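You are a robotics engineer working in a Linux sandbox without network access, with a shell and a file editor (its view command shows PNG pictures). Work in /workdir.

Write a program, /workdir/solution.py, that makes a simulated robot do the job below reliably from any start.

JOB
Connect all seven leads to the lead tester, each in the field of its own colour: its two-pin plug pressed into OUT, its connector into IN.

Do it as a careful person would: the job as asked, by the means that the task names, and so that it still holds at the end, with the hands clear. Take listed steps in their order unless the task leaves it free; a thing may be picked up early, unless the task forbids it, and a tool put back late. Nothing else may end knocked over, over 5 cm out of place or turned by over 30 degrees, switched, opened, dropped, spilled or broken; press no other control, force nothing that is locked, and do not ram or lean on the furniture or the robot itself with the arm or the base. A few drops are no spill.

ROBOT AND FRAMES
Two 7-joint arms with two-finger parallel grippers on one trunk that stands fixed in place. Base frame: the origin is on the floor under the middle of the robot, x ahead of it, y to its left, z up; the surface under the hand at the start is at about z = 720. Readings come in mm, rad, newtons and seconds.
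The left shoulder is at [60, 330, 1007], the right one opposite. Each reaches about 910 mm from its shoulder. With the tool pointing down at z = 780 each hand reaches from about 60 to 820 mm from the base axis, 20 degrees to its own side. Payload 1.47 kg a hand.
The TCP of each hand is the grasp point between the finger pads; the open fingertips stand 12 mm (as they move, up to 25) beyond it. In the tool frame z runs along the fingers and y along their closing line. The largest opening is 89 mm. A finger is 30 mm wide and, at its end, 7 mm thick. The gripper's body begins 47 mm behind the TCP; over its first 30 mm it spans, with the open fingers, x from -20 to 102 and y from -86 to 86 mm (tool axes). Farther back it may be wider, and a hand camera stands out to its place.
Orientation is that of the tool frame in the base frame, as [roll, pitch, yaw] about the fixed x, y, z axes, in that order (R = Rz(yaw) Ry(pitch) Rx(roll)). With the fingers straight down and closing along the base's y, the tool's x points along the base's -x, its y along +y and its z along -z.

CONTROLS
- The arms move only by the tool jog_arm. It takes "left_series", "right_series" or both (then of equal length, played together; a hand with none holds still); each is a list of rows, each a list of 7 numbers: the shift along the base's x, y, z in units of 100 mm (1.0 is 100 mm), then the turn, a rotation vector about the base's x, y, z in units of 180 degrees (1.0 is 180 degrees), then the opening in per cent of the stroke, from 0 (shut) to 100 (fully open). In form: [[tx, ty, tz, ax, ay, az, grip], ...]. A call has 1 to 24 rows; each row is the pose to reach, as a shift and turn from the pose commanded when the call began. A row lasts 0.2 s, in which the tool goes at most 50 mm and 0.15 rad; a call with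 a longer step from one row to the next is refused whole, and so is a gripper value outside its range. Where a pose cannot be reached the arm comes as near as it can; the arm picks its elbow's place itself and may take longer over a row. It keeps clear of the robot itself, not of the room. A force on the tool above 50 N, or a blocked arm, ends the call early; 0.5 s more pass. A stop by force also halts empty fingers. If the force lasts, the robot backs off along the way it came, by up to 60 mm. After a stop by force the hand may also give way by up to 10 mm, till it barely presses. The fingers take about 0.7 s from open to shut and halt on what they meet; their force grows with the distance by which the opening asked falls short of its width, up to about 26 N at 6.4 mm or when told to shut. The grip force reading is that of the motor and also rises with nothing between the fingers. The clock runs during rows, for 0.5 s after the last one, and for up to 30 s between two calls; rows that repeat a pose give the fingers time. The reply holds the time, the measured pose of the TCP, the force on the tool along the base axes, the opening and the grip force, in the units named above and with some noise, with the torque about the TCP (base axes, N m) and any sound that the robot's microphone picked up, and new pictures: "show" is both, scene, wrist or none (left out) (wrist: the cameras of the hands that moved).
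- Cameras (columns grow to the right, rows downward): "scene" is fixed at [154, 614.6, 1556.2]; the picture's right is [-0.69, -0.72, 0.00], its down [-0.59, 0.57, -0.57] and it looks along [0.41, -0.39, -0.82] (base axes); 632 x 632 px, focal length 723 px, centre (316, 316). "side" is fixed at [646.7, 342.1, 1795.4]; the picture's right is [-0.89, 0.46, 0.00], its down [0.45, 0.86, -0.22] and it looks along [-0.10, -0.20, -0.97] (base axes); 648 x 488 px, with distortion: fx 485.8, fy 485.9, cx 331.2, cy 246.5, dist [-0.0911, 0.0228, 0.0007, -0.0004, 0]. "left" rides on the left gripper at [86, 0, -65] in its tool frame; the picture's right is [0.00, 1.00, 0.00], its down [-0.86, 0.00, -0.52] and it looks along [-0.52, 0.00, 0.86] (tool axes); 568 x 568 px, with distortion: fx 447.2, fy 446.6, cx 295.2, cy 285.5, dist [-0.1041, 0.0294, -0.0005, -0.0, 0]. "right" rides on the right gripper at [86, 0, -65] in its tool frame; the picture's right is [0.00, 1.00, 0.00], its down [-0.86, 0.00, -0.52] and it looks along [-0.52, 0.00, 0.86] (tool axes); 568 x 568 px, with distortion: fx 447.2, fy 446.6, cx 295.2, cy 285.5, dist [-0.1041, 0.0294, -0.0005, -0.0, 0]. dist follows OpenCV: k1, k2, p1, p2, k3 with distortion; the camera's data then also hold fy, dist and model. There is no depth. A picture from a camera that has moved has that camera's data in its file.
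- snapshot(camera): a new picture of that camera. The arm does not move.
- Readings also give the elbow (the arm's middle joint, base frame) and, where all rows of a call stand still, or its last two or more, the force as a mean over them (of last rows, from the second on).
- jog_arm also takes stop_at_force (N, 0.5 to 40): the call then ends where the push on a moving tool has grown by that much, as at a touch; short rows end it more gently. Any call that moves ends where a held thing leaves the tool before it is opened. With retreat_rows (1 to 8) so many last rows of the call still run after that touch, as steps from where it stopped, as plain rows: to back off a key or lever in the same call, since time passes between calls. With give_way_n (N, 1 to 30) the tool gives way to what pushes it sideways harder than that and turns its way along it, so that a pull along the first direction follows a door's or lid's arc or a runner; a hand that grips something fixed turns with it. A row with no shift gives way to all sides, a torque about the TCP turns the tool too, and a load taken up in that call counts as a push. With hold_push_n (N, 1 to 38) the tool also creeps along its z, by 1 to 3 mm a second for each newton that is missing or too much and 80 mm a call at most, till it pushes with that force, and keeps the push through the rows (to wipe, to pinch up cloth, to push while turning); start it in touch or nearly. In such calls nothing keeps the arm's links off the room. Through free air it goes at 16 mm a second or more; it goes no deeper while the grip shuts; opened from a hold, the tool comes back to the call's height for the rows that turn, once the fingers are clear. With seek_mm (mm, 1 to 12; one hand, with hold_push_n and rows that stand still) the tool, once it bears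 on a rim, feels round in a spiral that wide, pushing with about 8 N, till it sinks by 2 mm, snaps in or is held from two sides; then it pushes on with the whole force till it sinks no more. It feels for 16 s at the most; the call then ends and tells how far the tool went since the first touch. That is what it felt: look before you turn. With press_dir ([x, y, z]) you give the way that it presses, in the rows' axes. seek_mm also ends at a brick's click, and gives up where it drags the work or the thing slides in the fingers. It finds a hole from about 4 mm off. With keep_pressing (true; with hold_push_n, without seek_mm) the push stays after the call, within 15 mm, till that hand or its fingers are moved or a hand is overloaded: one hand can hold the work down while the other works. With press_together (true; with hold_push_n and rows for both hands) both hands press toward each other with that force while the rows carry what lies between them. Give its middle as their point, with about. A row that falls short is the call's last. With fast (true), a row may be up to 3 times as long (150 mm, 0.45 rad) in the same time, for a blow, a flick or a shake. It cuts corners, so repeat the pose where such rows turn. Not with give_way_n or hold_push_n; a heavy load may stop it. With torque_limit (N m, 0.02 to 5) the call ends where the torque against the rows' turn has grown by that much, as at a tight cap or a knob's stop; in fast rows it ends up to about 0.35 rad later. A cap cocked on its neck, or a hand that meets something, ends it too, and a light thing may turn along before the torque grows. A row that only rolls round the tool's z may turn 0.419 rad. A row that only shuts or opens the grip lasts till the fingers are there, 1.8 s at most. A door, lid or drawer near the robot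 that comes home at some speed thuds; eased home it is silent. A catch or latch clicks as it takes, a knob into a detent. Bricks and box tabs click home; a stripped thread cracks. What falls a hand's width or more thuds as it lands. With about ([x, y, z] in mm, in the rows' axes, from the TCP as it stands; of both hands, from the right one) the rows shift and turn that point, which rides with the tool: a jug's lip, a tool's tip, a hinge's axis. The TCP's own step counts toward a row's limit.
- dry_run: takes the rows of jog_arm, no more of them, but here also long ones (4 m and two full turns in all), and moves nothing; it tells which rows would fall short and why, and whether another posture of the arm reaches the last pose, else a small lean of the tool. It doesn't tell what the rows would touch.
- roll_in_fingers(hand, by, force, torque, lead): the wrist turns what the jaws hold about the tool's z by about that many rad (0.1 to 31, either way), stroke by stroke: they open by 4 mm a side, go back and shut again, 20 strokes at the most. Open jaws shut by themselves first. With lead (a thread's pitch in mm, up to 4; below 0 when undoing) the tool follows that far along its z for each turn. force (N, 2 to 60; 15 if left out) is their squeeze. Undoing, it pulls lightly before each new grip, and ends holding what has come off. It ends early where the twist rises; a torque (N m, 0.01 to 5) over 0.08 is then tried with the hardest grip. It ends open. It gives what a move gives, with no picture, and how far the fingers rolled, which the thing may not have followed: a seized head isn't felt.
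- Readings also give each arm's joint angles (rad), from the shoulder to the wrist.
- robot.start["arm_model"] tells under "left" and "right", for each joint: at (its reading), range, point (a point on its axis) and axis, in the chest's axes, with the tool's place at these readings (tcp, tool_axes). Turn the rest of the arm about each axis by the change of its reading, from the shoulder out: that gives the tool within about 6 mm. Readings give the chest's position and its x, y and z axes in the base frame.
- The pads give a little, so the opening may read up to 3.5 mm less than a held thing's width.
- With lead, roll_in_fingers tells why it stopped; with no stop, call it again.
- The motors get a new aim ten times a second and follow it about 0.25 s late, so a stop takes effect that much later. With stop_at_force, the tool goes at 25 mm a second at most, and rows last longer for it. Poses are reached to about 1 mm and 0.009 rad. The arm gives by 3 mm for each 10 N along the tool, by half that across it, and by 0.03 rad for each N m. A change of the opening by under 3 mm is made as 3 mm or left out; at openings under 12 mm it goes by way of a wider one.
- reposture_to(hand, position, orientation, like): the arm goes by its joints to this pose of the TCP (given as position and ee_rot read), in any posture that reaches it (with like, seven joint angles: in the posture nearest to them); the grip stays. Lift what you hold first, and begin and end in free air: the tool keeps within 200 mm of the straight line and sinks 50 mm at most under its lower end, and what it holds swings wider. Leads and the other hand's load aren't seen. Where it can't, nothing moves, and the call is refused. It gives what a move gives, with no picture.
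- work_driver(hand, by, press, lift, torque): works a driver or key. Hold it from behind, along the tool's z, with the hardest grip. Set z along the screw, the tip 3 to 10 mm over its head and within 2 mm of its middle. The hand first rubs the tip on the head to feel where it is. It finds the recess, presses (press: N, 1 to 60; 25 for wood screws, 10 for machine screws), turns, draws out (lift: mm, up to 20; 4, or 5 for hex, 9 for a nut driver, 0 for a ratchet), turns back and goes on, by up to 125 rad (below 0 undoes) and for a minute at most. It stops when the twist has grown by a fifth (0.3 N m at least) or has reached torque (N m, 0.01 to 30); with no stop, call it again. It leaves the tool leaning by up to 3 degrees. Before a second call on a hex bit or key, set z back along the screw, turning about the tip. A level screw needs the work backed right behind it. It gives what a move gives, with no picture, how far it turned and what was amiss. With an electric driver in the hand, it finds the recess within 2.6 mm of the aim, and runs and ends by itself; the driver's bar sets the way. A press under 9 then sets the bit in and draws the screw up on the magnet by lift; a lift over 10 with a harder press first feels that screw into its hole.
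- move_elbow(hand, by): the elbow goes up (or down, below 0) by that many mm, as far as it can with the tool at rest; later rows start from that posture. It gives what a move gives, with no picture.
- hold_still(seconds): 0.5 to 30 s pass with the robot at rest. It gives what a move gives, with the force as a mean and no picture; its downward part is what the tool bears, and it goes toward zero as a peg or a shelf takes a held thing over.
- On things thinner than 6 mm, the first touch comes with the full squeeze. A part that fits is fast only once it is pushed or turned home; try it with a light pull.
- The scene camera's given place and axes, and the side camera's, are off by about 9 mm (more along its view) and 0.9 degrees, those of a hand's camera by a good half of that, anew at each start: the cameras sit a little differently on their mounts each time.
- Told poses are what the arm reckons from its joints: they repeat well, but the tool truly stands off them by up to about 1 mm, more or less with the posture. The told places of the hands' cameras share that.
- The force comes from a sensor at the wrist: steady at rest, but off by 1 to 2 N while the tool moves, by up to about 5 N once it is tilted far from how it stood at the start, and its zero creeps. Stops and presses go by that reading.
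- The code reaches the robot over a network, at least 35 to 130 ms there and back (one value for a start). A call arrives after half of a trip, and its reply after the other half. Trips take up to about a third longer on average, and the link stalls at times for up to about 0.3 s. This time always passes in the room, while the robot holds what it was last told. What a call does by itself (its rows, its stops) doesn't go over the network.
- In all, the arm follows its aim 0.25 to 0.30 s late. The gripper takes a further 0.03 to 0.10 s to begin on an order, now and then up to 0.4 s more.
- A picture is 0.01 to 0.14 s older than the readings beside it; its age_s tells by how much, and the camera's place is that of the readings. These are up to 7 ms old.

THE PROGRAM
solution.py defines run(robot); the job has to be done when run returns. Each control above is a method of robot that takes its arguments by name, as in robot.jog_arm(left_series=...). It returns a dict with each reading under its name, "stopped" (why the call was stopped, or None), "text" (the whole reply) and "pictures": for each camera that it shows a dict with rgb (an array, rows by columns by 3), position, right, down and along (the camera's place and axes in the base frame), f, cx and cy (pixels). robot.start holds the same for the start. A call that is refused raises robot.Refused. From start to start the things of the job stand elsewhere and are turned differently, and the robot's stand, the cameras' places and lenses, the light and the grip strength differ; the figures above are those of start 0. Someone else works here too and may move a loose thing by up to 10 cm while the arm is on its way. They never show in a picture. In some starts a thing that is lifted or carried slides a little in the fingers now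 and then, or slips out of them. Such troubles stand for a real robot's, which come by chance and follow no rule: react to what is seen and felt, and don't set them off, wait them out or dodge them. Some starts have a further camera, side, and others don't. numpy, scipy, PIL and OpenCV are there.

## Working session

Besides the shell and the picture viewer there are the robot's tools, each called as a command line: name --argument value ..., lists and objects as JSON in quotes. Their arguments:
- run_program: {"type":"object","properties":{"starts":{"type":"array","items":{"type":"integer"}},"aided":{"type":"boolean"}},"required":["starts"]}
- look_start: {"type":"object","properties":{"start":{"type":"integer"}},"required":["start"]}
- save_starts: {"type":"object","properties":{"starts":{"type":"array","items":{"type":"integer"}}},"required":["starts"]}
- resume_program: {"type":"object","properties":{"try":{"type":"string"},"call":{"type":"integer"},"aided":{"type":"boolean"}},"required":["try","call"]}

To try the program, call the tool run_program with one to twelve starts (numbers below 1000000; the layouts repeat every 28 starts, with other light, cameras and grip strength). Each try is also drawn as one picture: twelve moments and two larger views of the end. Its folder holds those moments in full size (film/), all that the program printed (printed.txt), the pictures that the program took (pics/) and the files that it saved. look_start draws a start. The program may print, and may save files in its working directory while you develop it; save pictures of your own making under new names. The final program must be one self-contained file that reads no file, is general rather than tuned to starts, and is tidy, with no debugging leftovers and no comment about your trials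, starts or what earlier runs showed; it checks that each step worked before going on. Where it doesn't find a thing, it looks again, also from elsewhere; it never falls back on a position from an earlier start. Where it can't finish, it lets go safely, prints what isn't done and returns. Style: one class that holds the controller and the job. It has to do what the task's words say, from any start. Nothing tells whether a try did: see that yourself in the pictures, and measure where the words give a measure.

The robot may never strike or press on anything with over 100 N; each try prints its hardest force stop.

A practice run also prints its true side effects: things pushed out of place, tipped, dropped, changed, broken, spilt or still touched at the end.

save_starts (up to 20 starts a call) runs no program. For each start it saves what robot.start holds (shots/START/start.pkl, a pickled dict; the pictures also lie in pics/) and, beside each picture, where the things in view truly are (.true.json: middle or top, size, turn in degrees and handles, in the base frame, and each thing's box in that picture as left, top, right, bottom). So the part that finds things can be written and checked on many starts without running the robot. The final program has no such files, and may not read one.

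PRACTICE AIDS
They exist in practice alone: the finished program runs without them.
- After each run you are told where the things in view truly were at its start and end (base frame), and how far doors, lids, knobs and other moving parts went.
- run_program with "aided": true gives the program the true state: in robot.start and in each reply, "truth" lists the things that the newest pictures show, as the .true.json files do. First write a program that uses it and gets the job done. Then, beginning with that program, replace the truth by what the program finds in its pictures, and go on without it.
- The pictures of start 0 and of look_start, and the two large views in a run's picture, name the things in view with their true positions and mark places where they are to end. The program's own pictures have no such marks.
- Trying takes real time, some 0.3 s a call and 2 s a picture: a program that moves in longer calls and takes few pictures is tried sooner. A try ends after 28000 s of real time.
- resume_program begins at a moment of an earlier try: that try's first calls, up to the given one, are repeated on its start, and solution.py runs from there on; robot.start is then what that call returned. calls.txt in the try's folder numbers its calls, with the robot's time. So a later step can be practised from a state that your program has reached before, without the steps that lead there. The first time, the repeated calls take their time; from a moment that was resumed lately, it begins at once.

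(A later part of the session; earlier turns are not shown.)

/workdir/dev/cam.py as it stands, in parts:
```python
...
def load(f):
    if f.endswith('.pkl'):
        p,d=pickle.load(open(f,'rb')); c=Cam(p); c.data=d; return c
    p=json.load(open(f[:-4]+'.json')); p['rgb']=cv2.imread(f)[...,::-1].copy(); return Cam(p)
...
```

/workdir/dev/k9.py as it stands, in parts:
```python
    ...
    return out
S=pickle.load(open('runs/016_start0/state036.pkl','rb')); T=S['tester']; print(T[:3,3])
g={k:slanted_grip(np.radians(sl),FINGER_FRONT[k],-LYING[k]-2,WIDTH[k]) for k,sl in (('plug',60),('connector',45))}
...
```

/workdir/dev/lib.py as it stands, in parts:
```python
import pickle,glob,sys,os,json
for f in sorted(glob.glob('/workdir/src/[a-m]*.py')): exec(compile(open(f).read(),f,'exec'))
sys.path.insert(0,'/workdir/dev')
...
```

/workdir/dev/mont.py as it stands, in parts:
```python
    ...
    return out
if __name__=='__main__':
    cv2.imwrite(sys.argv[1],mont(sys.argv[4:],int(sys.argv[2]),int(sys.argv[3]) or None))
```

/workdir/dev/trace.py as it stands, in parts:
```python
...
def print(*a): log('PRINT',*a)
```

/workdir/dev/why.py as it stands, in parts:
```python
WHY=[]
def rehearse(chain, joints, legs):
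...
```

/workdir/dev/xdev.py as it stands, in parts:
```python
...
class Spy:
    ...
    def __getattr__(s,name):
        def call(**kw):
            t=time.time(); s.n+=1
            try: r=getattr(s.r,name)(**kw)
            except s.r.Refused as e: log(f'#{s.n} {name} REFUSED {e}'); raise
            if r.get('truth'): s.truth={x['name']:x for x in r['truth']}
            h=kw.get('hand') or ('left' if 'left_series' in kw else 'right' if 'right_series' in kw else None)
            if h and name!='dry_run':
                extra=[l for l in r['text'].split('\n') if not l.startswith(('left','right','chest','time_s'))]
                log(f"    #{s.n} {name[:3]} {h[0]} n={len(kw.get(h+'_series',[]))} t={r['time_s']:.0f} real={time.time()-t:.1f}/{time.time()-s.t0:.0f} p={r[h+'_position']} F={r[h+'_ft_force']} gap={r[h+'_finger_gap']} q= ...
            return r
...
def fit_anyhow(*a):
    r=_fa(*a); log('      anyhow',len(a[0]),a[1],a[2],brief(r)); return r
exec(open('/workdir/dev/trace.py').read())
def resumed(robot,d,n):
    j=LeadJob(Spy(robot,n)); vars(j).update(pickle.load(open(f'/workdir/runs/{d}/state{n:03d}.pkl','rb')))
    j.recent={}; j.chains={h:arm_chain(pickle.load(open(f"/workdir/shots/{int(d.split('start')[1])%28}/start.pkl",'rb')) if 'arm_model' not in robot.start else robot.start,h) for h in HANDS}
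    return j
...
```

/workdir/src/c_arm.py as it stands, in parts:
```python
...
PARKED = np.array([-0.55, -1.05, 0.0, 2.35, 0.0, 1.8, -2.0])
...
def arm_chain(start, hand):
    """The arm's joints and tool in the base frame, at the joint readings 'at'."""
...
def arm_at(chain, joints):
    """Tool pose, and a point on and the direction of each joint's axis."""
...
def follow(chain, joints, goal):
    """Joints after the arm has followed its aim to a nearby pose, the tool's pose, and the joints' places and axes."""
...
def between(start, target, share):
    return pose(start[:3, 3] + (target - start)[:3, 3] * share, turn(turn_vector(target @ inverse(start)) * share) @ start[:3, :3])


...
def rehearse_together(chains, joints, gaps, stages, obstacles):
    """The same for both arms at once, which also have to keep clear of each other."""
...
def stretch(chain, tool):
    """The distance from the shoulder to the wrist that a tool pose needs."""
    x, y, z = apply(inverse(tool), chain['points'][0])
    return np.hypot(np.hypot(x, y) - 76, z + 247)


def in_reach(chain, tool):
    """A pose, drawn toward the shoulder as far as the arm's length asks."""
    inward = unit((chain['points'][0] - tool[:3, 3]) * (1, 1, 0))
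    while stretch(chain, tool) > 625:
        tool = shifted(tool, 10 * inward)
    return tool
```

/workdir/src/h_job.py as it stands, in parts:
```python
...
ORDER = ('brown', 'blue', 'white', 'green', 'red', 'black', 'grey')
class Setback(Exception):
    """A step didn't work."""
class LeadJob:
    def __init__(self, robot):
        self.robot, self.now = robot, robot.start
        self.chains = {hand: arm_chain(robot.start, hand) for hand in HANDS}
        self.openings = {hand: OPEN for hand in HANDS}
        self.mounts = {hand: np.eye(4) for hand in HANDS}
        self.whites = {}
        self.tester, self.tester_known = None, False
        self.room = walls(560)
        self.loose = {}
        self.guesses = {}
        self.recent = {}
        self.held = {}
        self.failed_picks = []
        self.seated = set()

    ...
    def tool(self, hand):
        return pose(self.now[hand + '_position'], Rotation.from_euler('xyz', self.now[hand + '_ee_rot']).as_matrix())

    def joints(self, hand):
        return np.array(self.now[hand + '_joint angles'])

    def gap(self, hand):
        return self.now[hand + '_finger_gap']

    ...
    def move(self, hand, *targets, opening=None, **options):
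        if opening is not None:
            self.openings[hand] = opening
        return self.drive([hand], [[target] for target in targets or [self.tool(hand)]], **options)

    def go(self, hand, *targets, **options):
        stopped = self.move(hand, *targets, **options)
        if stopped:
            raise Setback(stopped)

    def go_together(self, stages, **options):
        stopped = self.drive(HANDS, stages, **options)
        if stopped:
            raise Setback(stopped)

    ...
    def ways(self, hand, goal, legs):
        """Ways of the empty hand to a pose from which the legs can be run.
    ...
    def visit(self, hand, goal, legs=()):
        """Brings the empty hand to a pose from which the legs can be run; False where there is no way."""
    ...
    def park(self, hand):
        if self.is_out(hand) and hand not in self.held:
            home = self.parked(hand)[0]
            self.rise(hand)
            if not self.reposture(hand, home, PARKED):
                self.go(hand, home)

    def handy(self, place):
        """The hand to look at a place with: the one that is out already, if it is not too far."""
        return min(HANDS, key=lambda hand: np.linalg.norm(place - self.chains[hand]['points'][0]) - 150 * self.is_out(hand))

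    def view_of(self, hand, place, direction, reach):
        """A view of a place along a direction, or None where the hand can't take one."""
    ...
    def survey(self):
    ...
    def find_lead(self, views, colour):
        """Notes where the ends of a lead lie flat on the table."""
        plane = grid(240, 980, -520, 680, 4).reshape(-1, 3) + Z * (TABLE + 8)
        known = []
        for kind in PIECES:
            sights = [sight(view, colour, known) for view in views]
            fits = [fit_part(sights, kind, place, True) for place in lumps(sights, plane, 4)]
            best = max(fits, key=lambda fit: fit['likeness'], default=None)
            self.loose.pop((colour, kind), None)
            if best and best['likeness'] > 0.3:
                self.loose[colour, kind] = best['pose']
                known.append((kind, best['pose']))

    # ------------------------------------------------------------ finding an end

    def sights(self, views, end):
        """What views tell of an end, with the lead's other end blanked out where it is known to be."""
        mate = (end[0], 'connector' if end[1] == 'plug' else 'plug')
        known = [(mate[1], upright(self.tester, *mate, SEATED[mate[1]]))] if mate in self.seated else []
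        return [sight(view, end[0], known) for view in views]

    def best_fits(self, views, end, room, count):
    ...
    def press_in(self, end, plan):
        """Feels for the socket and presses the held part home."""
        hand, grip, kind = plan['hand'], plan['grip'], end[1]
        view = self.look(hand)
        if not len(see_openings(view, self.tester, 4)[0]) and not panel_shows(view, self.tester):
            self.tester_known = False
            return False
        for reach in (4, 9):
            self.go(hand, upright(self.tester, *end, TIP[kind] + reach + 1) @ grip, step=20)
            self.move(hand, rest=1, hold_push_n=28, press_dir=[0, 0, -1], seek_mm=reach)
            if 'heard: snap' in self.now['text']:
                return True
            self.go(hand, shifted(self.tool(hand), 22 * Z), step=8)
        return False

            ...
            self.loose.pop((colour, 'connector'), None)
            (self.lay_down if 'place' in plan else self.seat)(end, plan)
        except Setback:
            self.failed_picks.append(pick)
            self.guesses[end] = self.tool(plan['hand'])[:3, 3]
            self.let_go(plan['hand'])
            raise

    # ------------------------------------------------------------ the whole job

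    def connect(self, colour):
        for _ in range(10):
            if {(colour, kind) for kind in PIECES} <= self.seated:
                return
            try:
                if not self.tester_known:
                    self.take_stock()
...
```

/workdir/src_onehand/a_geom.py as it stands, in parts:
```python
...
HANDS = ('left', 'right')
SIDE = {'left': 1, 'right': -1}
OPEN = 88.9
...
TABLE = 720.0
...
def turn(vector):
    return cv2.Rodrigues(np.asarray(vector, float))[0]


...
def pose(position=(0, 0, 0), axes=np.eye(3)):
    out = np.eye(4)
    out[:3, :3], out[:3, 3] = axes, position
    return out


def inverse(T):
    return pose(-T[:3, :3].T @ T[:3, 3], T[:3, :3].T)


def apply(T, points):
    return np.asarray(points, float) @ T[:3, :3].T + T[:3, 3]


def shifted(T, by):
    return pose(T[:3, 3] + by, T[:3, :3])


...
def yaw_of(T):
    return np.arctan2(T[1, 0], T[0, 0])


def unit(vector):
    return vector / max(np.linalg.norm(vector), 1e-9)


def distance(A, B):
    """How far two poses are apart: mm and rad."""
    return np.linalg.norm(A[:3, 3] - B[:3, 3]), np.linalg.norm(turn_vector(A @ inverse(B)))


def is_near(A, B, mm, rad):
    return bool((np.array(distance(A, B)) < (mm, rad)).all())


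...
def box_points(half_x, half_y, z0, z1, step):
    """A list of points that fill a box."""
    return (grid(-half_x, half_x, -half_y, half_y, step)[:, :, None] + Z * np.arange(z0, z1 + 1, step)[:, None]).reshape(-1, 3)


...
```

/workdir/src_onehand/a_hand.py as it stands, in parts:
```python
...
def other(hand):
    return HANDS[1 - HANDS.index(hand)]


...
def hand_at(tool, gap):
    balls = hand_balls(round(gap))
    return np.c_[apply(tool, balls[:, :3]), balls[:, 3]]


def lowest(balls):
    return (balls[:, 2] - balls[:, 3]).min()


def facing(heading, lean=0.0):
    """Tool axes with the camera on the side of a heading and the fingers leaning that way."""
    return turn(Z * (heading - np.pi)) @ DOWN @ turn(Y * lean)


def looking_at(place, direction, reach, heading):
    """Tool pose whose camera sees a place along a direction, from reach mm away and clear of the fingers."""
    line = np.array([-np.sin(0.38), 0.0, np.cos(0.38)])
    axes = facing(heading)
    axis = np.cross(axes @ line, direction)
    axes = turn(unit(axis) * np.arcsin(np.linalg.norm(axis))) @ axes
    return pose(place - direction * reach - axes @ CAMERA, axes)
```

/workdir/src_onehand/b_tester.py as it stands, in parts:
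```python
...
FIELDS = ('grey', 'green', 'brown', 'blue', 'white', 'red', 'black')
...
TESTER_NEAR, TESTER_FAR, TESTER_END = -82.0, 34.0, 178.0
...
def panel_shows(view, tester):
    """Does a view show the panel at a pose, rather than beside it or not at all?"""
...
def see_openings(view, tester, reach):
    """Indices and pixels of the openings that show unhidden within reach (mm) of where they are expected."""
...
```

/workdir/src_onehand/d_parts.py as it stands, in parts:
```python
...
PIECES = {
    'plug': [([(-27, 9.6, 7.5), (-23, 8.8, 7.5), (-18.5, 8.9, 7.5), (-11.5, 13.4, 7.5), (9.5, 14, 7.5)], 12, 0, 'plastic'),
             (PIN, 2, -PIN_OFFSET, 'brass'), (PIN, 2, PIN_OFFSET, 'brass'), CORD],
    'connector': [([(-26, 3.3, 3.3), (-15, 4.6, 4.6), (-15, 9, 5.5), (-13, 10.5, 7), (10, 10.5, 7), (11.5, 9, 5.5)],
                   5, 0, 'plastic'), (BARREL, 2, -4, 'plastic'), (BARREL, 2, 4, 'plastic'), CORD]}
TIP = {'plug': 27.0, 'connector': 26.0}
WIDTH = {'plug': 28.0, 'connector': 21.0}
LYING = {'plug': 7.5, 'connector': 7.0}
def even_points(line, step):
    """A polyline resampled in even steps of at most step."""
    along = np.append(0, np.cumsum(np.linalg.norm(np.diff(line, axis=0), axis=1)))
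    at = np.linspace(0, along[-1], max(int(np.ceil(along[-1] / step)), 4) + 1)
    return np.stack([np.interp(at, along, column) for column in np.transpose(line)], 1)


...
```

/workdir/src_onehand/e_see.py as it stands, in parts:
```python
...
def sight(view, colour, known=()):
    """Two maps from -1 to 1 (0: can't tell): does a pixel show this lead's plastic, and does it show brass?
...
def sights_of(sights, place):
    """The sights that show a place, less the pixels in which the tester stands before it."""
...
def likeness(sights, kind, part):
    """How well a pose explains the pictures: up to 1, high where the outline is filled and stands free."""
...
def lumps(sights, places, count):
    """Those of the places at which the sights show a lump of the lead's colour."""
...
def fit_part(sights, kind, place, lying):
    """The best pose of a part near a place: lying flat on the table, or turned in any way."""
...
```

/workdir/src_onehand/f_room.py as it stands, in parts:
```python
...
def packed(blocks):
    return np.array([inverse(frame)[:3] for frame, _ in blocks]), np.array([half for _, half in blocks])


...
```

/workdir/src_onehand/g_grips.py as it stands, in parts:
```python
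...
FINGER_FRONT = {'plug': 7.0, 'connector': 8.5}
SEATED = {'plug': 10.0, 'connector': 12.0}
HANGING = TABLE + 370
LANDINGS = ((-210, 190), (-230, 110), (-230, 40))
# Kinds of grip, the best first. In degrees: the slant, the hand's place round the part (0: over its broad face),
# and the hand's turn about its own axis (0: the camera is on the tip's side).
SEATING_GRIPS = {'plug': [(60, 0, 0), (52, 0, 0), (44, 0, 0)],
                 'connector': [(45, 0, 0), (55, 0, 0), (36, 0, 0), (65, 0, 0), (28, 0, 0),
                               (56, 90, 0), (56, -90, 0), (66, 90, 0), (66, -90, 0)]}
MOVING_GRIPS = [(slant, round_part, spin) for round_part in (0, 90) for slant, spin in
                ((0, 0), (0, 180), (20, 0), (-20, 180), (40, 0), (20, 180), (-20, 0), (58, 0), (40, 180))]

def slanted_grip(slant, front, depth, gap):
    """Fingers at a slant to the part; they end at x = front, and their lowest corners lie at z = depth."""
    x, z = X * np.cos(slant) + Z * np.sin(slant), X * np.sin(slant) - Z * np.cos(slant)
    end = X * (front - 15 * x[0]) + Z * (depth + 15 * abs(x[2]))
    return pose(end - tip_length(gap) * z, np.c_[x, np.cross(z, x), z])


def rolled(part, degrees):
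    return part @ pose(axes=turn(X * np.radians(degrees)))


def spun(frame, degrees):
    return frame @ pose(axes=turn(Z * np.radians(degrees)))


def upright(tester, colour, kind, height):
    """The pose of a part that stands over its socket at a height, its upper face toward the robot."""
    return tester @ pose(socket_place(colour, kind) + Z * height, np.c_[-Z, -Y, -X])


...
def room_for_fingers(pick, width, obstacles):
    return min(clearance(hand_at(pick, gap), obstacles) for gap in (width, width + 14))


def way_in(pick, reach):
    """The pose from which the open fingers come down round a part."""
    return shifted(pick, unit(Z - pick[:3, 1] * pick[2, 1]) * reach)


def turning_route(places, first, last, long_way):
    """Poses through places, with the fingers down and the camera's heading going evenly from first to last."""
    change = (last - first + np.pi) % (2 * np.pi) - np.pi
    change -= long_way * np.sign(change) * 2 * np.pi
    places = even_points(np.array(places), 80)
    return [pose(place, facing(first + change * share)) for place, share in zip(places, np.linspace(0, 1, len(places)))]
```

```bash
cd /workdir && python3 - <<'E'
s=open('src/h_job.py').read()
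head=s[:s.index('    # ------------------------------------------------------------ finding an end')]
tail='''    # ------------------------------------------------------------ finding a lead

    def known_ends(self, colour):
        """The kinds and poses of a lead's ends that are seated or held."""
        return ([(kind, upright(self.tester, colour, kind, SEATED[kind])) for kind in PIECES if (colour, kind) in self.seated]
                + [(hold['end'][1], self.tool(hand) @ inverse(hold['grip'])) for hand, hold in self.held.items()])

    def best_fits(self, views, end, room, count, known):
        """Fits of an end to the lumps of its colour among some places, the likeliest first."""
        sights = [sight(view, end[0], known) for view in views]
        fits = [fit_anyhow(sights, end[1], lump) for lump in lumps(sights, room[room[:, 2] > TABLE + 4], count)]
        return sorted((fit for fit in fits if fit['likeness'] > 0.15), key=lambda fit: -fit['likeness'])

    def free_ends(self, colour):
        return [(colour, kind) for kind in PIECES if (colour, kind) not in self.seated]

    def look_closely(self, colour, place):
        """Looks from two sides for a lead's ends at a place, and notes those that are there."""
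        hand = self.handy(place)
        views = [self.view_of(hand, place, self.tester[:3, :3] @ (0.25, side * 0.45, -1), 280)
                 for side in (SIDE[hand], -SIDE[hand])]
        views, known = [view for view in views if view], self.known_ends(colour)
        for end in self.free_ends(colour):
            for fit in self.best_fits(views, end, box_points(90, 90, -40, 40, 4) + place, 3, known)[:1]:
                if fit['likeness'] > 0.35:
                    self.loose[end], self.recent[end] = fit['pose'], views
                    known.append((end[1], fit['pose']))

    def locate(self, colour):
        """Looks for a lead's free ends: where it was last, then all over the table."""
        guess, axes = self.guesses.get(colour, self.hanging_place()), self.tester[:3, :3]
        hand, ends = self.handy(guess), self.free_ends(colour)
        for everywhere in (False, True):
            if everywhere:
                views, room = self.survey(), box_points(370, 600, 8, 120, 7) + (610, 80, TABLE)
            else:
                views = [self.view_of(hand, guess + axes @ (0, side * 70, 0), axes @ (0.2, -side * 0.1, -1), 400)
                         for side in (-SIDE[hand], SIDE[hand])]
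                room = box_points(260, 320, 8, 90, 6) + np.append(guess[:2], TABLE)
            views = [view for view in views if view]
            for end in ends:
                for fit in self.best_fits(views, end, room, 4, self.known_ends(colour))[:2]:
                    if end not in self.loose:
                        self.look_closely(colour, fit['pose'][:3, 3])
            if any(end in self.loose for end in ends):
                return
        raise Setback('it is not in sight')

    # ------------------------------------------------------------ taking an end from the table

    def can_seat(self, hand, end, grip):
        return stretch(self.chains[hand], upright(self.tester, *end, SEATED[end[1]]) @ grip) < 638

    def air_grip(self, hand, end):
        """The grip with which a hand takes a hanging end, and whether it reaches the socket with it."""
        grips = [slanted_grip(np.radians(slant), FINGER_FRONT[end[1]], -LYING[end[1]] - 6, WIDTH[end[1]])
                 for slant in AIR_SLANTS[end[1]]]
        return next(((grip, True) for grip in grips if self.can_seat(hand, end, grip)), (grips[0], False))

    def role_cost(self, hand, end):
        """How ill it suits that this hand takes this end, and the other hand the other end."""
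        plug_hand = hand if end[1] == 'plug' else other(hand)
        inward = SIDE[plug_hand] * (FIELDS.index(end[0]) - FIELDS.index(ORDER[0])) > 0
        return (30 * (not self.air_grip(plug_hand, (end[0], 'plug'))[1])
                + 15 * (not self.air_grip(other(plug_hand), (end[0], 'connector'))[1]) + 2 * inward)

    def picks(self, end, seating):
        """Ways to take a loose end: so that it can be seated, or just so that it can be moved."""
        kind, part, solids, found = end[1], self.loose[end], packed(self.solids(None, end)), []
        grips, rolls, skews, bite = ((SEATING_GRIPS[kind], (0, 12, -12), (0,), 12) if seating else
                                     (MOVING_GRIPS, (0, 8, -8, 15, -15), (0, 15, -15), 4))
        for (rank, (slant, round_part, spin)), roll, skew, face in itertools.product(enumerate(grips), rolls, skews, (0, 180)):
            width, half = (2 * LYING[kind], WIDTH[kind] / 2) if round_part else (WIDTH[kind], LYING[kind])
            askew = rolled(spun(rolled(part, face + round_part), skew), roll)
            for depth in np.arange(-half - 3, half - bite - width / 2 * np.sin(np.radians(abs(roll))), 1.0):
                grip = spun(slanted_grip(np.radians(slant), FINGER_FRONT[kind] + max(20 - abs(slant), 0) / 4, depth, width), spin)
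                pick, grip = askew @ grip, rolled(np.eye(4), round_part) @ grip
                hands = [hand for hand in HANDS if stretch(self.chains[hand], pick) < 642
                         and (not seating or self.can_seat(hand, end, grip))]
                if pick[2, 2] > -0.45 or not hands:
                    break
                if room_for_fingers(pick, width, solids) > 0.9:
                    cost = 0.5 * rank + abs(roll) / 6 + abs(skew) / 6 + (depth + half) / 3 + 8 * (not seating)
                    cost += 6 * sum(is_near(pick, failed, 15, 0.5) for failed in self.failed_picks)
                    found += [{'hand': hand, 'end': end, 'pick': pick, 'width': width, 'grip': grip, 'seating': seating,
                               'cost': cost + stretch(self.chains[hand], pick) / 300} for hand in hands]
                    break
        return sorted(found, key=lambda plan: plan['cost'])

    def hanging_place(self):
        """The free place in front of the tester at which a lead's end hangs to be taken."""
        y = apply(inverse(self.tester), (450, 20, 0))[1]
        return np.array([np.clip(apply(self.tester, (-200, y, 0))[0], 335, 410), 20, TABLE + 85])

    def station(self, grip):
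        """The tool pose from which the cord of a held end falls toward the robot, to the hanging place."""
        return pose(self.hanging_place() + (60, 0, 300), facing(0 if grip[0, 0] > 0 else np.pi))

    def hanging_routes(self, hand, start, grip):
        """Routes that lift a lead by one end till it hangs free, and bring it round the tester to the station."""
        station = self.station(grip)
        top = in_reach(self.chains[hand], pose(np.append(start[:2, 3], HANGING), facing(yaw_of(start))))
        x, y, _ = apply(inverse(self.tester), top[:3, 3])
        places = [top[:3, 3], np.append(station[:2, 3], HANGING)]
        if x > -160 and self.seated and abs(y) > TESTER_END - 40:
            places.insert(1, np.append(apply(self.tester, (-170, np.sign(y) * max(abs(y), TESTER_END + 30), 0))[:2], HANGING))
        return [[shifted(start, 50 * Z)] + turning_route(places, yaw_of(start), yaw_of(station), long_way) + [station]
                for long_way in (False, True)]

    def completed(self, plan, route):
        """The plan with a route that follows the pick, if the arm can run it."""
        hand, width = plan['hand'], plan['width']
        solids = packed(self.solids(hand, plan['end']))
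        legs = [([plan['pick']], width + 14, solids), (route, width, solids)]
        return dict(plan, route=route, legs=legs) if any(self.ways(hand, way_in(plan['pick'], 70), legs)) else None

    def plan_lifting(self, colour):
        """A plan that takes a lead by one of its ends to the station, or None."""
        plans = [plan for end in self.free_ends(colour) if end in self.loose for seating in (True, False)
                 for plan in self.picks(end, seating)[:40]]
        for plan in sorted(plans, key=lambda plan: plan['cost'] + self.role_cost(plan['hand'], plan['end'])):
            for route in self.hanging_routes(plan['hand'], plan['pick'], plan['grip']):
                whole = self.completed(plan, route)
                if whole:
                    return whole
        return None

    def aim(self, plan):
        """Looks at an end once more from over it; returns the pose for gripping it."""
        hand, end = plan['hand'], plan['end']
        self.visit(hand, way_in(plan['pick'], 70), plan['legs'])
        before = self.loose.pop(end)
        self.guesses[end[0]] = before[:3, 3]
        earlier, view = self.recent.pop(end, []), self.look(hand)
        sights = [sight(one, end[0], self.known_ends(end[0])) for one in [view] + earlier]
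        fit = fit_anyhow(sights, end[1], before[:3, 3]) if earlier else fit_part(sights, end[1], before[:3, 3], True)
        part = min(fit['pose'], rolled(fit['pose'], 180), key=lambda part: distance(part, before)[1])
        least = 0.1 if is_near(part, before, 4, 0.12) else 0.35
        if min(fit['likeness'], likeness(sights_of(sights[:1], part[:3, 3]), end[1], part) + 0.15) < least:
            self.loose.pop(mate_of(end), None)
            raise Setback('it is not where it was')
        pick = part @ inverse(before) @ plan['pick']
        pick = shifted(pick, Z * max(TABLE + 1 - lowest(hand_at(pick, plan['width'])), 0))
        if not is_near(part, before, 8, 0.35) or room_for_fingers(pick, plan['width'], packed(self.solids(None))) < -0.5:
            self.look_closely(end[0], part[:3, 3])
            raise Setback('it does not lie as it seemed to')
        return pick

    def grip(self, hold):
        """Shuts the fingers round an end."""
        hand = hold['hand']
        self.go(hand, opening=0)
        error = self.gap(hand) - hold['width']
        if not -2 < error < 8:
            raise Setback('the fingers have not got it')
        self.held[hand] = dict(hold, seating=hold['seating'] and error < 1.5)

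    def take(self, plan):
        """Takes an end from the table and carries it along the plan's route."""
        hand, pick = plan['hand'], self.aim(plan)
        self.loose.pop(mate_of(plan['end']), None)
        try:
            self.go(hand, way_in(pick, 25), opening=plan['width'] + 14, step=15)
            self.go(hand, pick, stop_at_force=8)
            self.grip(plan)
            self.go(hand, *plan['route'], step=35)
        except Setback:
            self.failed_picks.append(pick)
            raise

    def let_go(self, hand):
        """Opens the fingers a little and draws them off what they held."""
        self.held.pop(hand, None)
        self.move(hand, opening=min(self.gap(hand) + 9, OPEN))
        self.move(hand, self.tool(hand) @ pose(-60 * Z), step=20)

    # ------------------------------------------------------------ taking an end that hangs

    def see_hanging(self, hand, end):
        """The pose of the end that hangs from the other hand, the face that is toward the robot being its upper one."""
        place = self.hanging_place()
        for attempt, aside in enumerate((0.8, 0.3, 1.3)):
            goal = looking_at(place, unit(np.array([0.55, -SIDE[hand] * aside, -1])), 290, np.pi)
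            if self.visit(hand, goal):
                views = [self.look(other(hand)), self.look(hand)]
                room = box_points(110, 110, -70, 70, 5) + place
                for fit in self.best_fits(views, end, room, 2, self.known_ends(end[0]))[:1]:
                    if fit['likeness'] > 0.35 and fit['pose'][2, 0] < -0.7:
                        return min(fit['pose'], rolled(fit['pose'], 180), key=lambda part: part[0, 2])
        raise Setback('its hanging end is not in sight')

    def present(self, holder, part):
        """Moves the holding hand so that the hanging end comes to its place and faces the robot."""
        chain, solids = self.chains[holder], packed(self.solids(None))
        change = SIDE[holder] * -0.15 - np.arctan2(-part[1, 2], -part[0, 2])
        for angle in (change, change - np.sign(change) * np.pi):
            goals = [pose(part[:3, 3] + (self.hanging_place() - part[:3, 3]) * share, turn(Z * angle * share))
                     @ pose(-part[:3, 3]) @ self.tool(holder) for share in (0.25, 0.5, 0.75, 1)]
            if rehearse(chain, self.joints(holder), [(goals, 28, solids)]) is not None:
                self.go(holder, *goals, step=15, swing=0.1, rest=6)
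                return

    def catch(self, hand):
        """Takes the end that hangs from the other hand."""
        holder = other(hand)
        end = mate_of(self.held[holder]['end'])
        (grip, seating), width = self.air_grip(hand, end), WIDTH[end[1]]
        for _ in range(3):
            part = self.see_hanging(hand, end)
            solids = packed(self.solids(hand))
            pick = part @ grip
            legs = [([pick @ pose(-70 * Z)], OPEN, solids), ([pick], width + 30, solids)]
            if part[0, 2] < -0.85 and rehearse(self.chains[hand], self.joints(hand), legs) is not None:
                self.go(hand, pick @ pose(-70 * Z), opening=width + 30)
                self.go(hand, pick, step=20)
                self.grip({'hand': hand, 'end': end, 'width': width, 'grip': grip, 'seating': seating})
                return
            self.present(holder, part)
        raise Setback('its hanging end cannot be got at')

    # ------------------------------------------------------------ seating the ends

    def holder(self, kind):
        return next(hand for hand, hold in self.held.items() if hold['end'][1] == kind)

    def over_socket(self, hand, x, y, z, splay=0.0):
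        """The tool pose that holds an end upright, its tip at a place (tester's axes) from its socket."""
        hold = self.held[hand]
        part = upright(self.tester, *hold['end'], TIP[hold['end'][1]])
        return shifted(rolled(part, splay) @ hold['grip'], self.tester[:3, :3] @ (x, y, z))

    def gather(self):
        """Brings both ends side by side before their field, and the plug low over the panel toward OUT."""
        plug_hand, waiting = self.holder('plug'), self.holder('connector')
        upper = max(HANDS, key=lambda hand: self.tool(hand)[2, 3])
        side, start = SIDE[waiting], {hand: self.tool(hand) for hand in HANDS}
        middle = self.hanging_place()
        for (x, y, splay), long_way in itertools.product(WAITING_PLACES, (False, True)):
            tops = turning_route([start[upper][:3, 3], middle + (40, SIDE[upper] * 110, 220)], yaw_of(start[upper]),
                                 np.pi + SIDE[upper] * 0.2, long_way, 4)
            low = pose(middle + (20, -SIDE[upper] * 100, 70), start[other(upper)][:3, :3])
            stages = [{upper: top, other(upper): between(start[other(upper)], low, k / 4)} for k, top in enumerate(tops)][1:]
            stages += [{plug_hand: self.over_socket(plug_hand, *plug), waiting: self.over_socket(waiting, *wait, side * splay)}
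                       for plug, wait in (((-135, 0, 60), (x - 30, side * y, 80)), ((-120, 0, 7), (x - 30, side * y, 70)),
                                          ((0, 0, 7), (x, side * y, 70)))]
            stages = [[stage[hand] for hand in HANDS] for stage in stages]
            if rehearse_together([self.chains[hand] for hand in HANDS], [self.joints(hand) for hand in HANDS], (28, 28),
                                 stages, self.solids(None)):
                self.go_together(stages[:-2], step=30)
                self.check_tester(plug_hand)
                self.go_together(stages[-2:], step=20)
                return
        raise Setback('the hands cannot bring it to its field')

    def check_tester(self, hand):
        view = self.look(hand)
        if not len(see_openings(view, self.tester, 4)[0]) and not panel_shows(view, self.tester):
            self.tester_known = False
            raise Setback('the tester is not where it was')

    def press_in(self, hand):
        """Feels for the socket, presses the held end home and lets go of it."""
        self.look(hand)
        for reach in (4, 9):
            self.go(hand, self.over_socket(hand, 0, 0, reach + 1), step=20)
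            self.move(hand, rest=1, hold_push_n=28, press_dir=[0, 0, -1], seek_mm=reach)
            if 'heard: snap' in self.now['text']:
                self.seated.add(self.held[hand]['end'])
                self.let_go(hand)
                return
            self.go(hand, shifted(self.tool(hand), 22 * Z), step=8)
        raise Setback('it does not go in')

    def seat_plug(self):
        hand = self.holder('plug')
        self.gather()
        self.press_in(hand)
        self.go(hand, shifted(self.tool(hand), (-70, SIDE[hand] * 90, 70)))
        self.go(hand, opening=OPEN)
        self.park(hand)

    def seat_connector(self):
        hand = self.holder('connector')
        self.go(hand, self.over_socket(hand, -60, SIDE[hand] * 50, 30), self.over_socket(hand, -40, SIDE[hand] * 10, 7), step=25)
        self.press_in(hand)
        self.go(hand, shifted(self.tool(hand), (-60, 0, 70)))
        self.go(hand, opening=OPEN)

    def advance(self, colour):
        """Does the next step for a lead."""
        if len(self.held) == 2:
            self.seat_plug()
        elif (colour, 'plug') in self.seated:
            self.seat_connector()
        elif self.held:
            self.catch(other(*self.held))
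        else:
            if not any(end in self.loose for end in self.free_ends(colour)):
                self.locate(colour)
            plan = self.plan_lifting(colour)
            if not plan:
                raise Setback('the hands cannot get at it')
            self.take(plan)

'''+s[s.index('    # ------------------------------------------------------------ the whole job'):]
open('src/h_job.py','w').write(head+tail)
g=open('src/g_grips.py').read()
g=g.replace("HANGING = TABLE + 370\nLANDINGS = ((-210, 190), (-230, 110), (-230, 40))\n","""HANGING = TABLE + 430
# Where the connector waits while the plug goes in: before and beside its socket (mm), and turned outward (degrees).
WAITING_PLACES = ((-60, 190, 20), (-60, 210, 0), (-110, 170, 20), (-30, 230, 0))
AIR_SLANTS = {'plug': (48,), 'connector': (45, 36, 30, 24)}
""")
g=g.replace("""'connector': [(45, 0, 0), (55, 0, 0), (36, 0, 0), (65, 0, 0), (28, 0, 0),
                               (56, 90, 0), (56, -90, 0), (66, 90, 0), (66, -90, 0)]}""","""'connector': [(45, 0, 0), (55, 0, 0), (36, 0, 0), (65, 0, 0), (28, 0, 0)]}""")
g=g.replace("(44, 0, 0)]","(47, 0, 0)]")
g=g.replace("def turning_route(places, first, last, long_way):","def turning_route(places, first, last, long_way, step=80):").replace("even_points(np.array(places), 80)","even_points(np.array(places), step)")
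g=g.replace("def slanted_grip(","""def mate_of(end):
    return end[0], 'connector' if end[1] == 'plug' else 'plug'


def slanted_grip(""")
open('src/g_grips.py','w').write(g)
h=open('src/h_job.py').read()
h=h.replace("np.pi + SIDE[upper] * 0.2, long_way, 4)","np.pi + SIDE[upper] * 0.2, long_way, 999)")
open('src/h_job.py','w').write(h)
E
cat > dev/fake.py <<'E'
"""Kinematic stand-in for the robot, with perception replaced by known poses."""
import sys; sys.path.insert(0,'/workdir/dev')
import pickle,glob,time,traceback
for f in sorted(glob.glob('/workdir/src/[a-m]*.py')): exec(compile(open(f).read(),f,'exec'))
np.set_printoptions(precision=1,suppress=True,linewidth=200)
class Fake:
    class Refused(Exception): pass
    def __init__(s,start):
        s.start=start; s.ch={h:arm_chain(start,h) for h in HANDS}; s.q={h:PARKED.copy() for h in HANDS}; s.gap={h:OPEN for h in HANDS}
        s.width={h:0 for h in HANDS}; s.start=dict(start,**s.state()); s.n=0; s.trouble=[]
    def state(s,text=''):
        r={'stopped':None,'text':text}
        for h in HANDS:
            T=arm_at(s.ch[h],s.q[h])[0]
            r.update({h+'_position':T[:3,3],h+'_ee_rot':Rotation.from_matrix(T[:3,:3]).as_euler('xyz'),h+'_joint angles':s.q[h].tolist(),h+'_finger_gap':s.gap[h],h+'_ft_force':[0,0,0]})
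        return r
    def jog_arm(s,**k):
        s.n+=1
        for h in HANDS:
            T=arm_at(s.ch[h],s.q[h])[0]
            for r in k.get(h+'_series',[]):
                r=np.array(r); g=pose(T[:3,3]+r[:3]*100,turn(r[3:6]*np.pi)@T[:3,:3])
                s.q[h],at,_=follow(s.ch[h],s.q[h],g); s.gap[h]=r[6]*OPEN/100 if r[6] else s.width[h]
                if not is_near(at,g,3,0.03): s.trouble.append((s.n,h,g[:3,3].round(),s.q[h].round(2).tolist())); break
        return s.state('heard: snap')
    def reposture_to(s,hand,position,orientation,like):
        s.n+=1; s.q[hand]=np.array(like); return s.state()
    def hold_still(s,seconds): return s.state()
class Dry(LeadJob):
    def look(s,hand): return {'hand':hand}
    def aim(s,plan):
        s.visit(plan['hand'],way_in(plan['pick'],70),plan['legs']); s.loose.pop(plan['end']); return plan['pick']
    def grip(s,hold): s.robot.width[hold['hand']]=hold['width']; LeadJob.grip(s,hold)
    def check_tester(s,hand): pass
    def best_fits(s,views,end,room,count,known):
        A=[h for h in s.held][0]; T=s.tool(A); p=T@inverse(s.held[A]['grip']); d=unit(-p[:3,0]*(1,1,0))
        n=turn(Z*s.offset)@d
        return [{'likeness':1,'pose':pose(T[:3,3]+d*60-300*Z,np.c_[-Z,np.cross(n,-Z),n])}]
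def dry(d,n):
    st=pickle.load(open(f"/workdir/shots/{int(d.split('start')[1])%28}/start.pkl",'rb'))
    j=Dry(Fake(st)); S=pickle.load(open(f'/workdir/runs/{d}/state{n:03d}.pkl','rb'))
    for k in ('tester','room','loose','tester_known'): setattr(j,k,S[k])
    j.offset=0; return j
def play(j,colours=ORDER,offsets=(0,0.7,-0.7),verbose=False):
    out=[]
    for i,c in enumerate(colours):
        j.offset=offsets[i%len(offsets)]; txt=c; t=time.time()
        try:
            for _ in range(12):
                if not j.free_ends(c): break
                had=dict(j.held); j.advance(c)
                for h in j.held:
                    if h not in had: txt+=f" {h[0].upper()}{j.held[h]['end'][1][0]}{'' if j.held[h]['seating'] else '~'}"
        except Setback as e:
            txt+=f' [{e}]'; j.held={}; j.robot.q={h:PARKED.copy() for h in HANDS}; j.robot.gap={h:OPEN for h in HANDS}; j.openings={h:OPEN for h in HANDS}; j.now=j.robot.state()
            if verbose: txt+='\n     '+'\n     '.join(WHY[-verbose:])+'\n'
            j.seated|={(c,k) for k in PIECES}
            for k in PIECES: j.loose.pop((c,k),None)
        if j.robot.trouble: txt+=f' TROUBLE {j.robot.trouble[0]}'; j.robot.trouble=[]
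        out.append(txt+(f' {time.time()-t:.0f}s' if time.time()-t>4 else ''))
    return ' | '.join(out)
exec(open('/workdir/dev/why.py').read())
if __name__=='__main__':
    for d,n in (('016_start0',36),('016_start1',37),('016_start2',37),('016_start3',37)): print(d,play(dry(d,n),verbose=2))
E
time python3 dev/fake.py
```

```text
016_start0 brown Lp~ Rc [the hands cannot bring it to its field]
     ok
     leg0.0 jump [ 445.  105. 1042.] q=[-0.75, -0.31, 1.13, 1.94, 0.28, 1.35, 2.89]
 | blue Lc Rp [the hands cannot bring it to its field]
     ok
     leg0.0 reach [ 441.  111. 1035.] q=[-0.8, -0.38, 1.14, 1.98, 0.36, 1.35, 3.04] err=0.1
 | white Rp [its hanging end cannot be got at]
     leg0.2 reach [359.  88. 936.] q=[-0.03, -0.7, 0.74, 2.77, 0.98, 0.6, 3.01] err=0.0
     ok
 | green Lp Rc | red Lc Rp [the hands cannot bring it to its field]
     ok
     leg0.0 reach [ 441.  101. 1040.] q=[0.03, -0.13, 0.48, 1.96, 0.06, 1.3, 3.04] err=0.1
 | black Rp [its hanging end cannot be got at]
     leg0.2 reach [359.  88. 936.] q=[-0.03, -0.7, 0.74, 2.77, 0.98, 0.6, 3.01] err=0.0
     ok
 | grey Lp~ Rc [the hands cannot bring it to its field]
     ok
     leg0.0 reach [ 457.   30. 1092.] q=[-0.5, 0.84, 1.83, 1.53, -0.83, 1.79, -3.01] err=0.1

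016_start1 brown Lp [its hanging end cannot be got at]
     leg0.7 jump [315.  30. 874.] q=[-0.45, -0.21, 1.67, 2.45, -0.91, 0.73, -1.04]
     ok
 | blue Lc Rp [the hands cannot bring it to its field]
     ok
     leg0.0 reach [ 419.  111. 1035.] q=[-0.67, -0.44, 1.02, 2.04, 0.38, 1.36, 3.04] err=0.1
 | white Rp [its hanging end cannot be got at]
     leg1.1 touch [364.  18. 825.] block3 at [-110.    0.  900.] half [ 90.  70. 900.] ball255/259 [ -49.   98. 1257.   58.] by -30.3
     ok
 | green Lp [its hanging end cannot be got at]
     leg0.7 jump [315.  30. 874.] q=[-0.45, -0.21, 1.67, 2.45, -0.91, 0.73, -1.04]
     ok
 | red Lp [its hanging end cannot be got at]
     leg0.7 jump [315.  30. 874.] q=[-0.45, -0.21, 1.67, 2.45, -0.91, 0.73, -1.04]
     ok
 | black Rp [its hanging end cannot be got at]
     leg1.1 touch [364.  18. 825.] block3 at [-110.    0.  900.] half [ 90.  70. 900.] ball255/259 [ -49.   98. 1257.   58.] by -30.3
     ok
 | grey Rp [its hanging end cannot be got at]
     leg1.1 touch [364.  18. 825.] block3 at [-110.    0.  900.] half [ 90.  70. 900.] ball255/259 [ -49.   98. 1257.   58.] by -30.3
     ok

016_start2 brown Lp~ [its hanging end cannot be got at]
     leg0.7 reach [291.  30. 874.] q=[-0.24, 0.0, 1.55, 2.45, -1.07, 0.93, -0.9] err=3.5
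     ok
 | blue Lc Rp [the hands cannot bring it to its field]
     ok
     leg0.0 touch [ 395.  111. 1035.] block3 at [-110.    0.  900.] half [ 90.  70. 900.] ball247/251 [ -25.  124. 1308.   58.] by -4.5
 | white Rp [its hanging end cannot be got at]
     leg1.1 touch [340.  18. 825.] block3 at [-110.    0.  900.] half [ 90.  70. 900.] ball255/259 [ -86.  107. 1242.   58.] by -21.3
     ok
 | green Lp [its hanging end cannot be got at]
     leg0.7 reach [291.  30. 874.] q=[-0.24, 0.0, 1.55, 2.45, -1.07, 0.94, -0.9] err=3.5
     ok
 | red Lp~ [its hanging end cannot be got at]
     leg0.7 reach [291.  30. 874.] q=[-0.24, 0.0, 1.55, 2.45, -1.07, 0.94, -0.9] err=3.5
     ok
 | black Rp [its hanging end cannot be got at]
     leg1.1 touch [340.  18. 825.] block3 at [-110.    0.  900.] half [ 90.  70. 900.] ball255/259 [ -86.  107. 1242.   58.] by -21.3
     ok
 | grey Rc [its hanging end cannot be got at]
     leg1.1 touch [341.  18. 826.] block3 at [-110.    0.  900.] half [ 90.  70. 900.] ball255/259 [ -53.  120. 1272.   58.] by -7.9
     ok

016_start3 brown Lc~ Rp [the hands cannot bring it to its field]
     ok
     leg0.0 jump [ 454.  107. 1042.] q=[-0.74, -0.25, 1.14, 1.92, 0.24, 1.33, 2.97]
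 | blue Lc Rp | white Rp [its hanging end cannot be got at]
     leg0.3 reach [364.  73. 923.] q=[-0.27, -0.86, 1.08, 2.73, 1.19, 0.64, 3.02] err=0.0
     ok
 | green Lp Rc | red Lp~ Rc [the hands cannot bring it to its field]
     ok
     leg0.0 touch [ 415.  102. 1060.] block3 at [-110.    0.  900.] half [ 90.  70. 900.] ball247/251 [  -6.  120. 1313.   58.] by -5.8
 | black Rp [its hanging end cannot be got at]
     leg0.3 reach [364.  73. 923.] q=[-0.27, -0.86, 1.08, 2.73, 1.19, 0.64, 3.02] err=0.0
     ok
 | grey Rp~ [its hanging end cannot be got at]
     leg0.3 reach [364.  73. 923.] q=[-0.27, -0.86, 1.08, 2.73, 1.19, 0.64, 3.02] err=0.0
     ok

real	0m37.034s
user	0m34.485s
sys	0m0.134s
```

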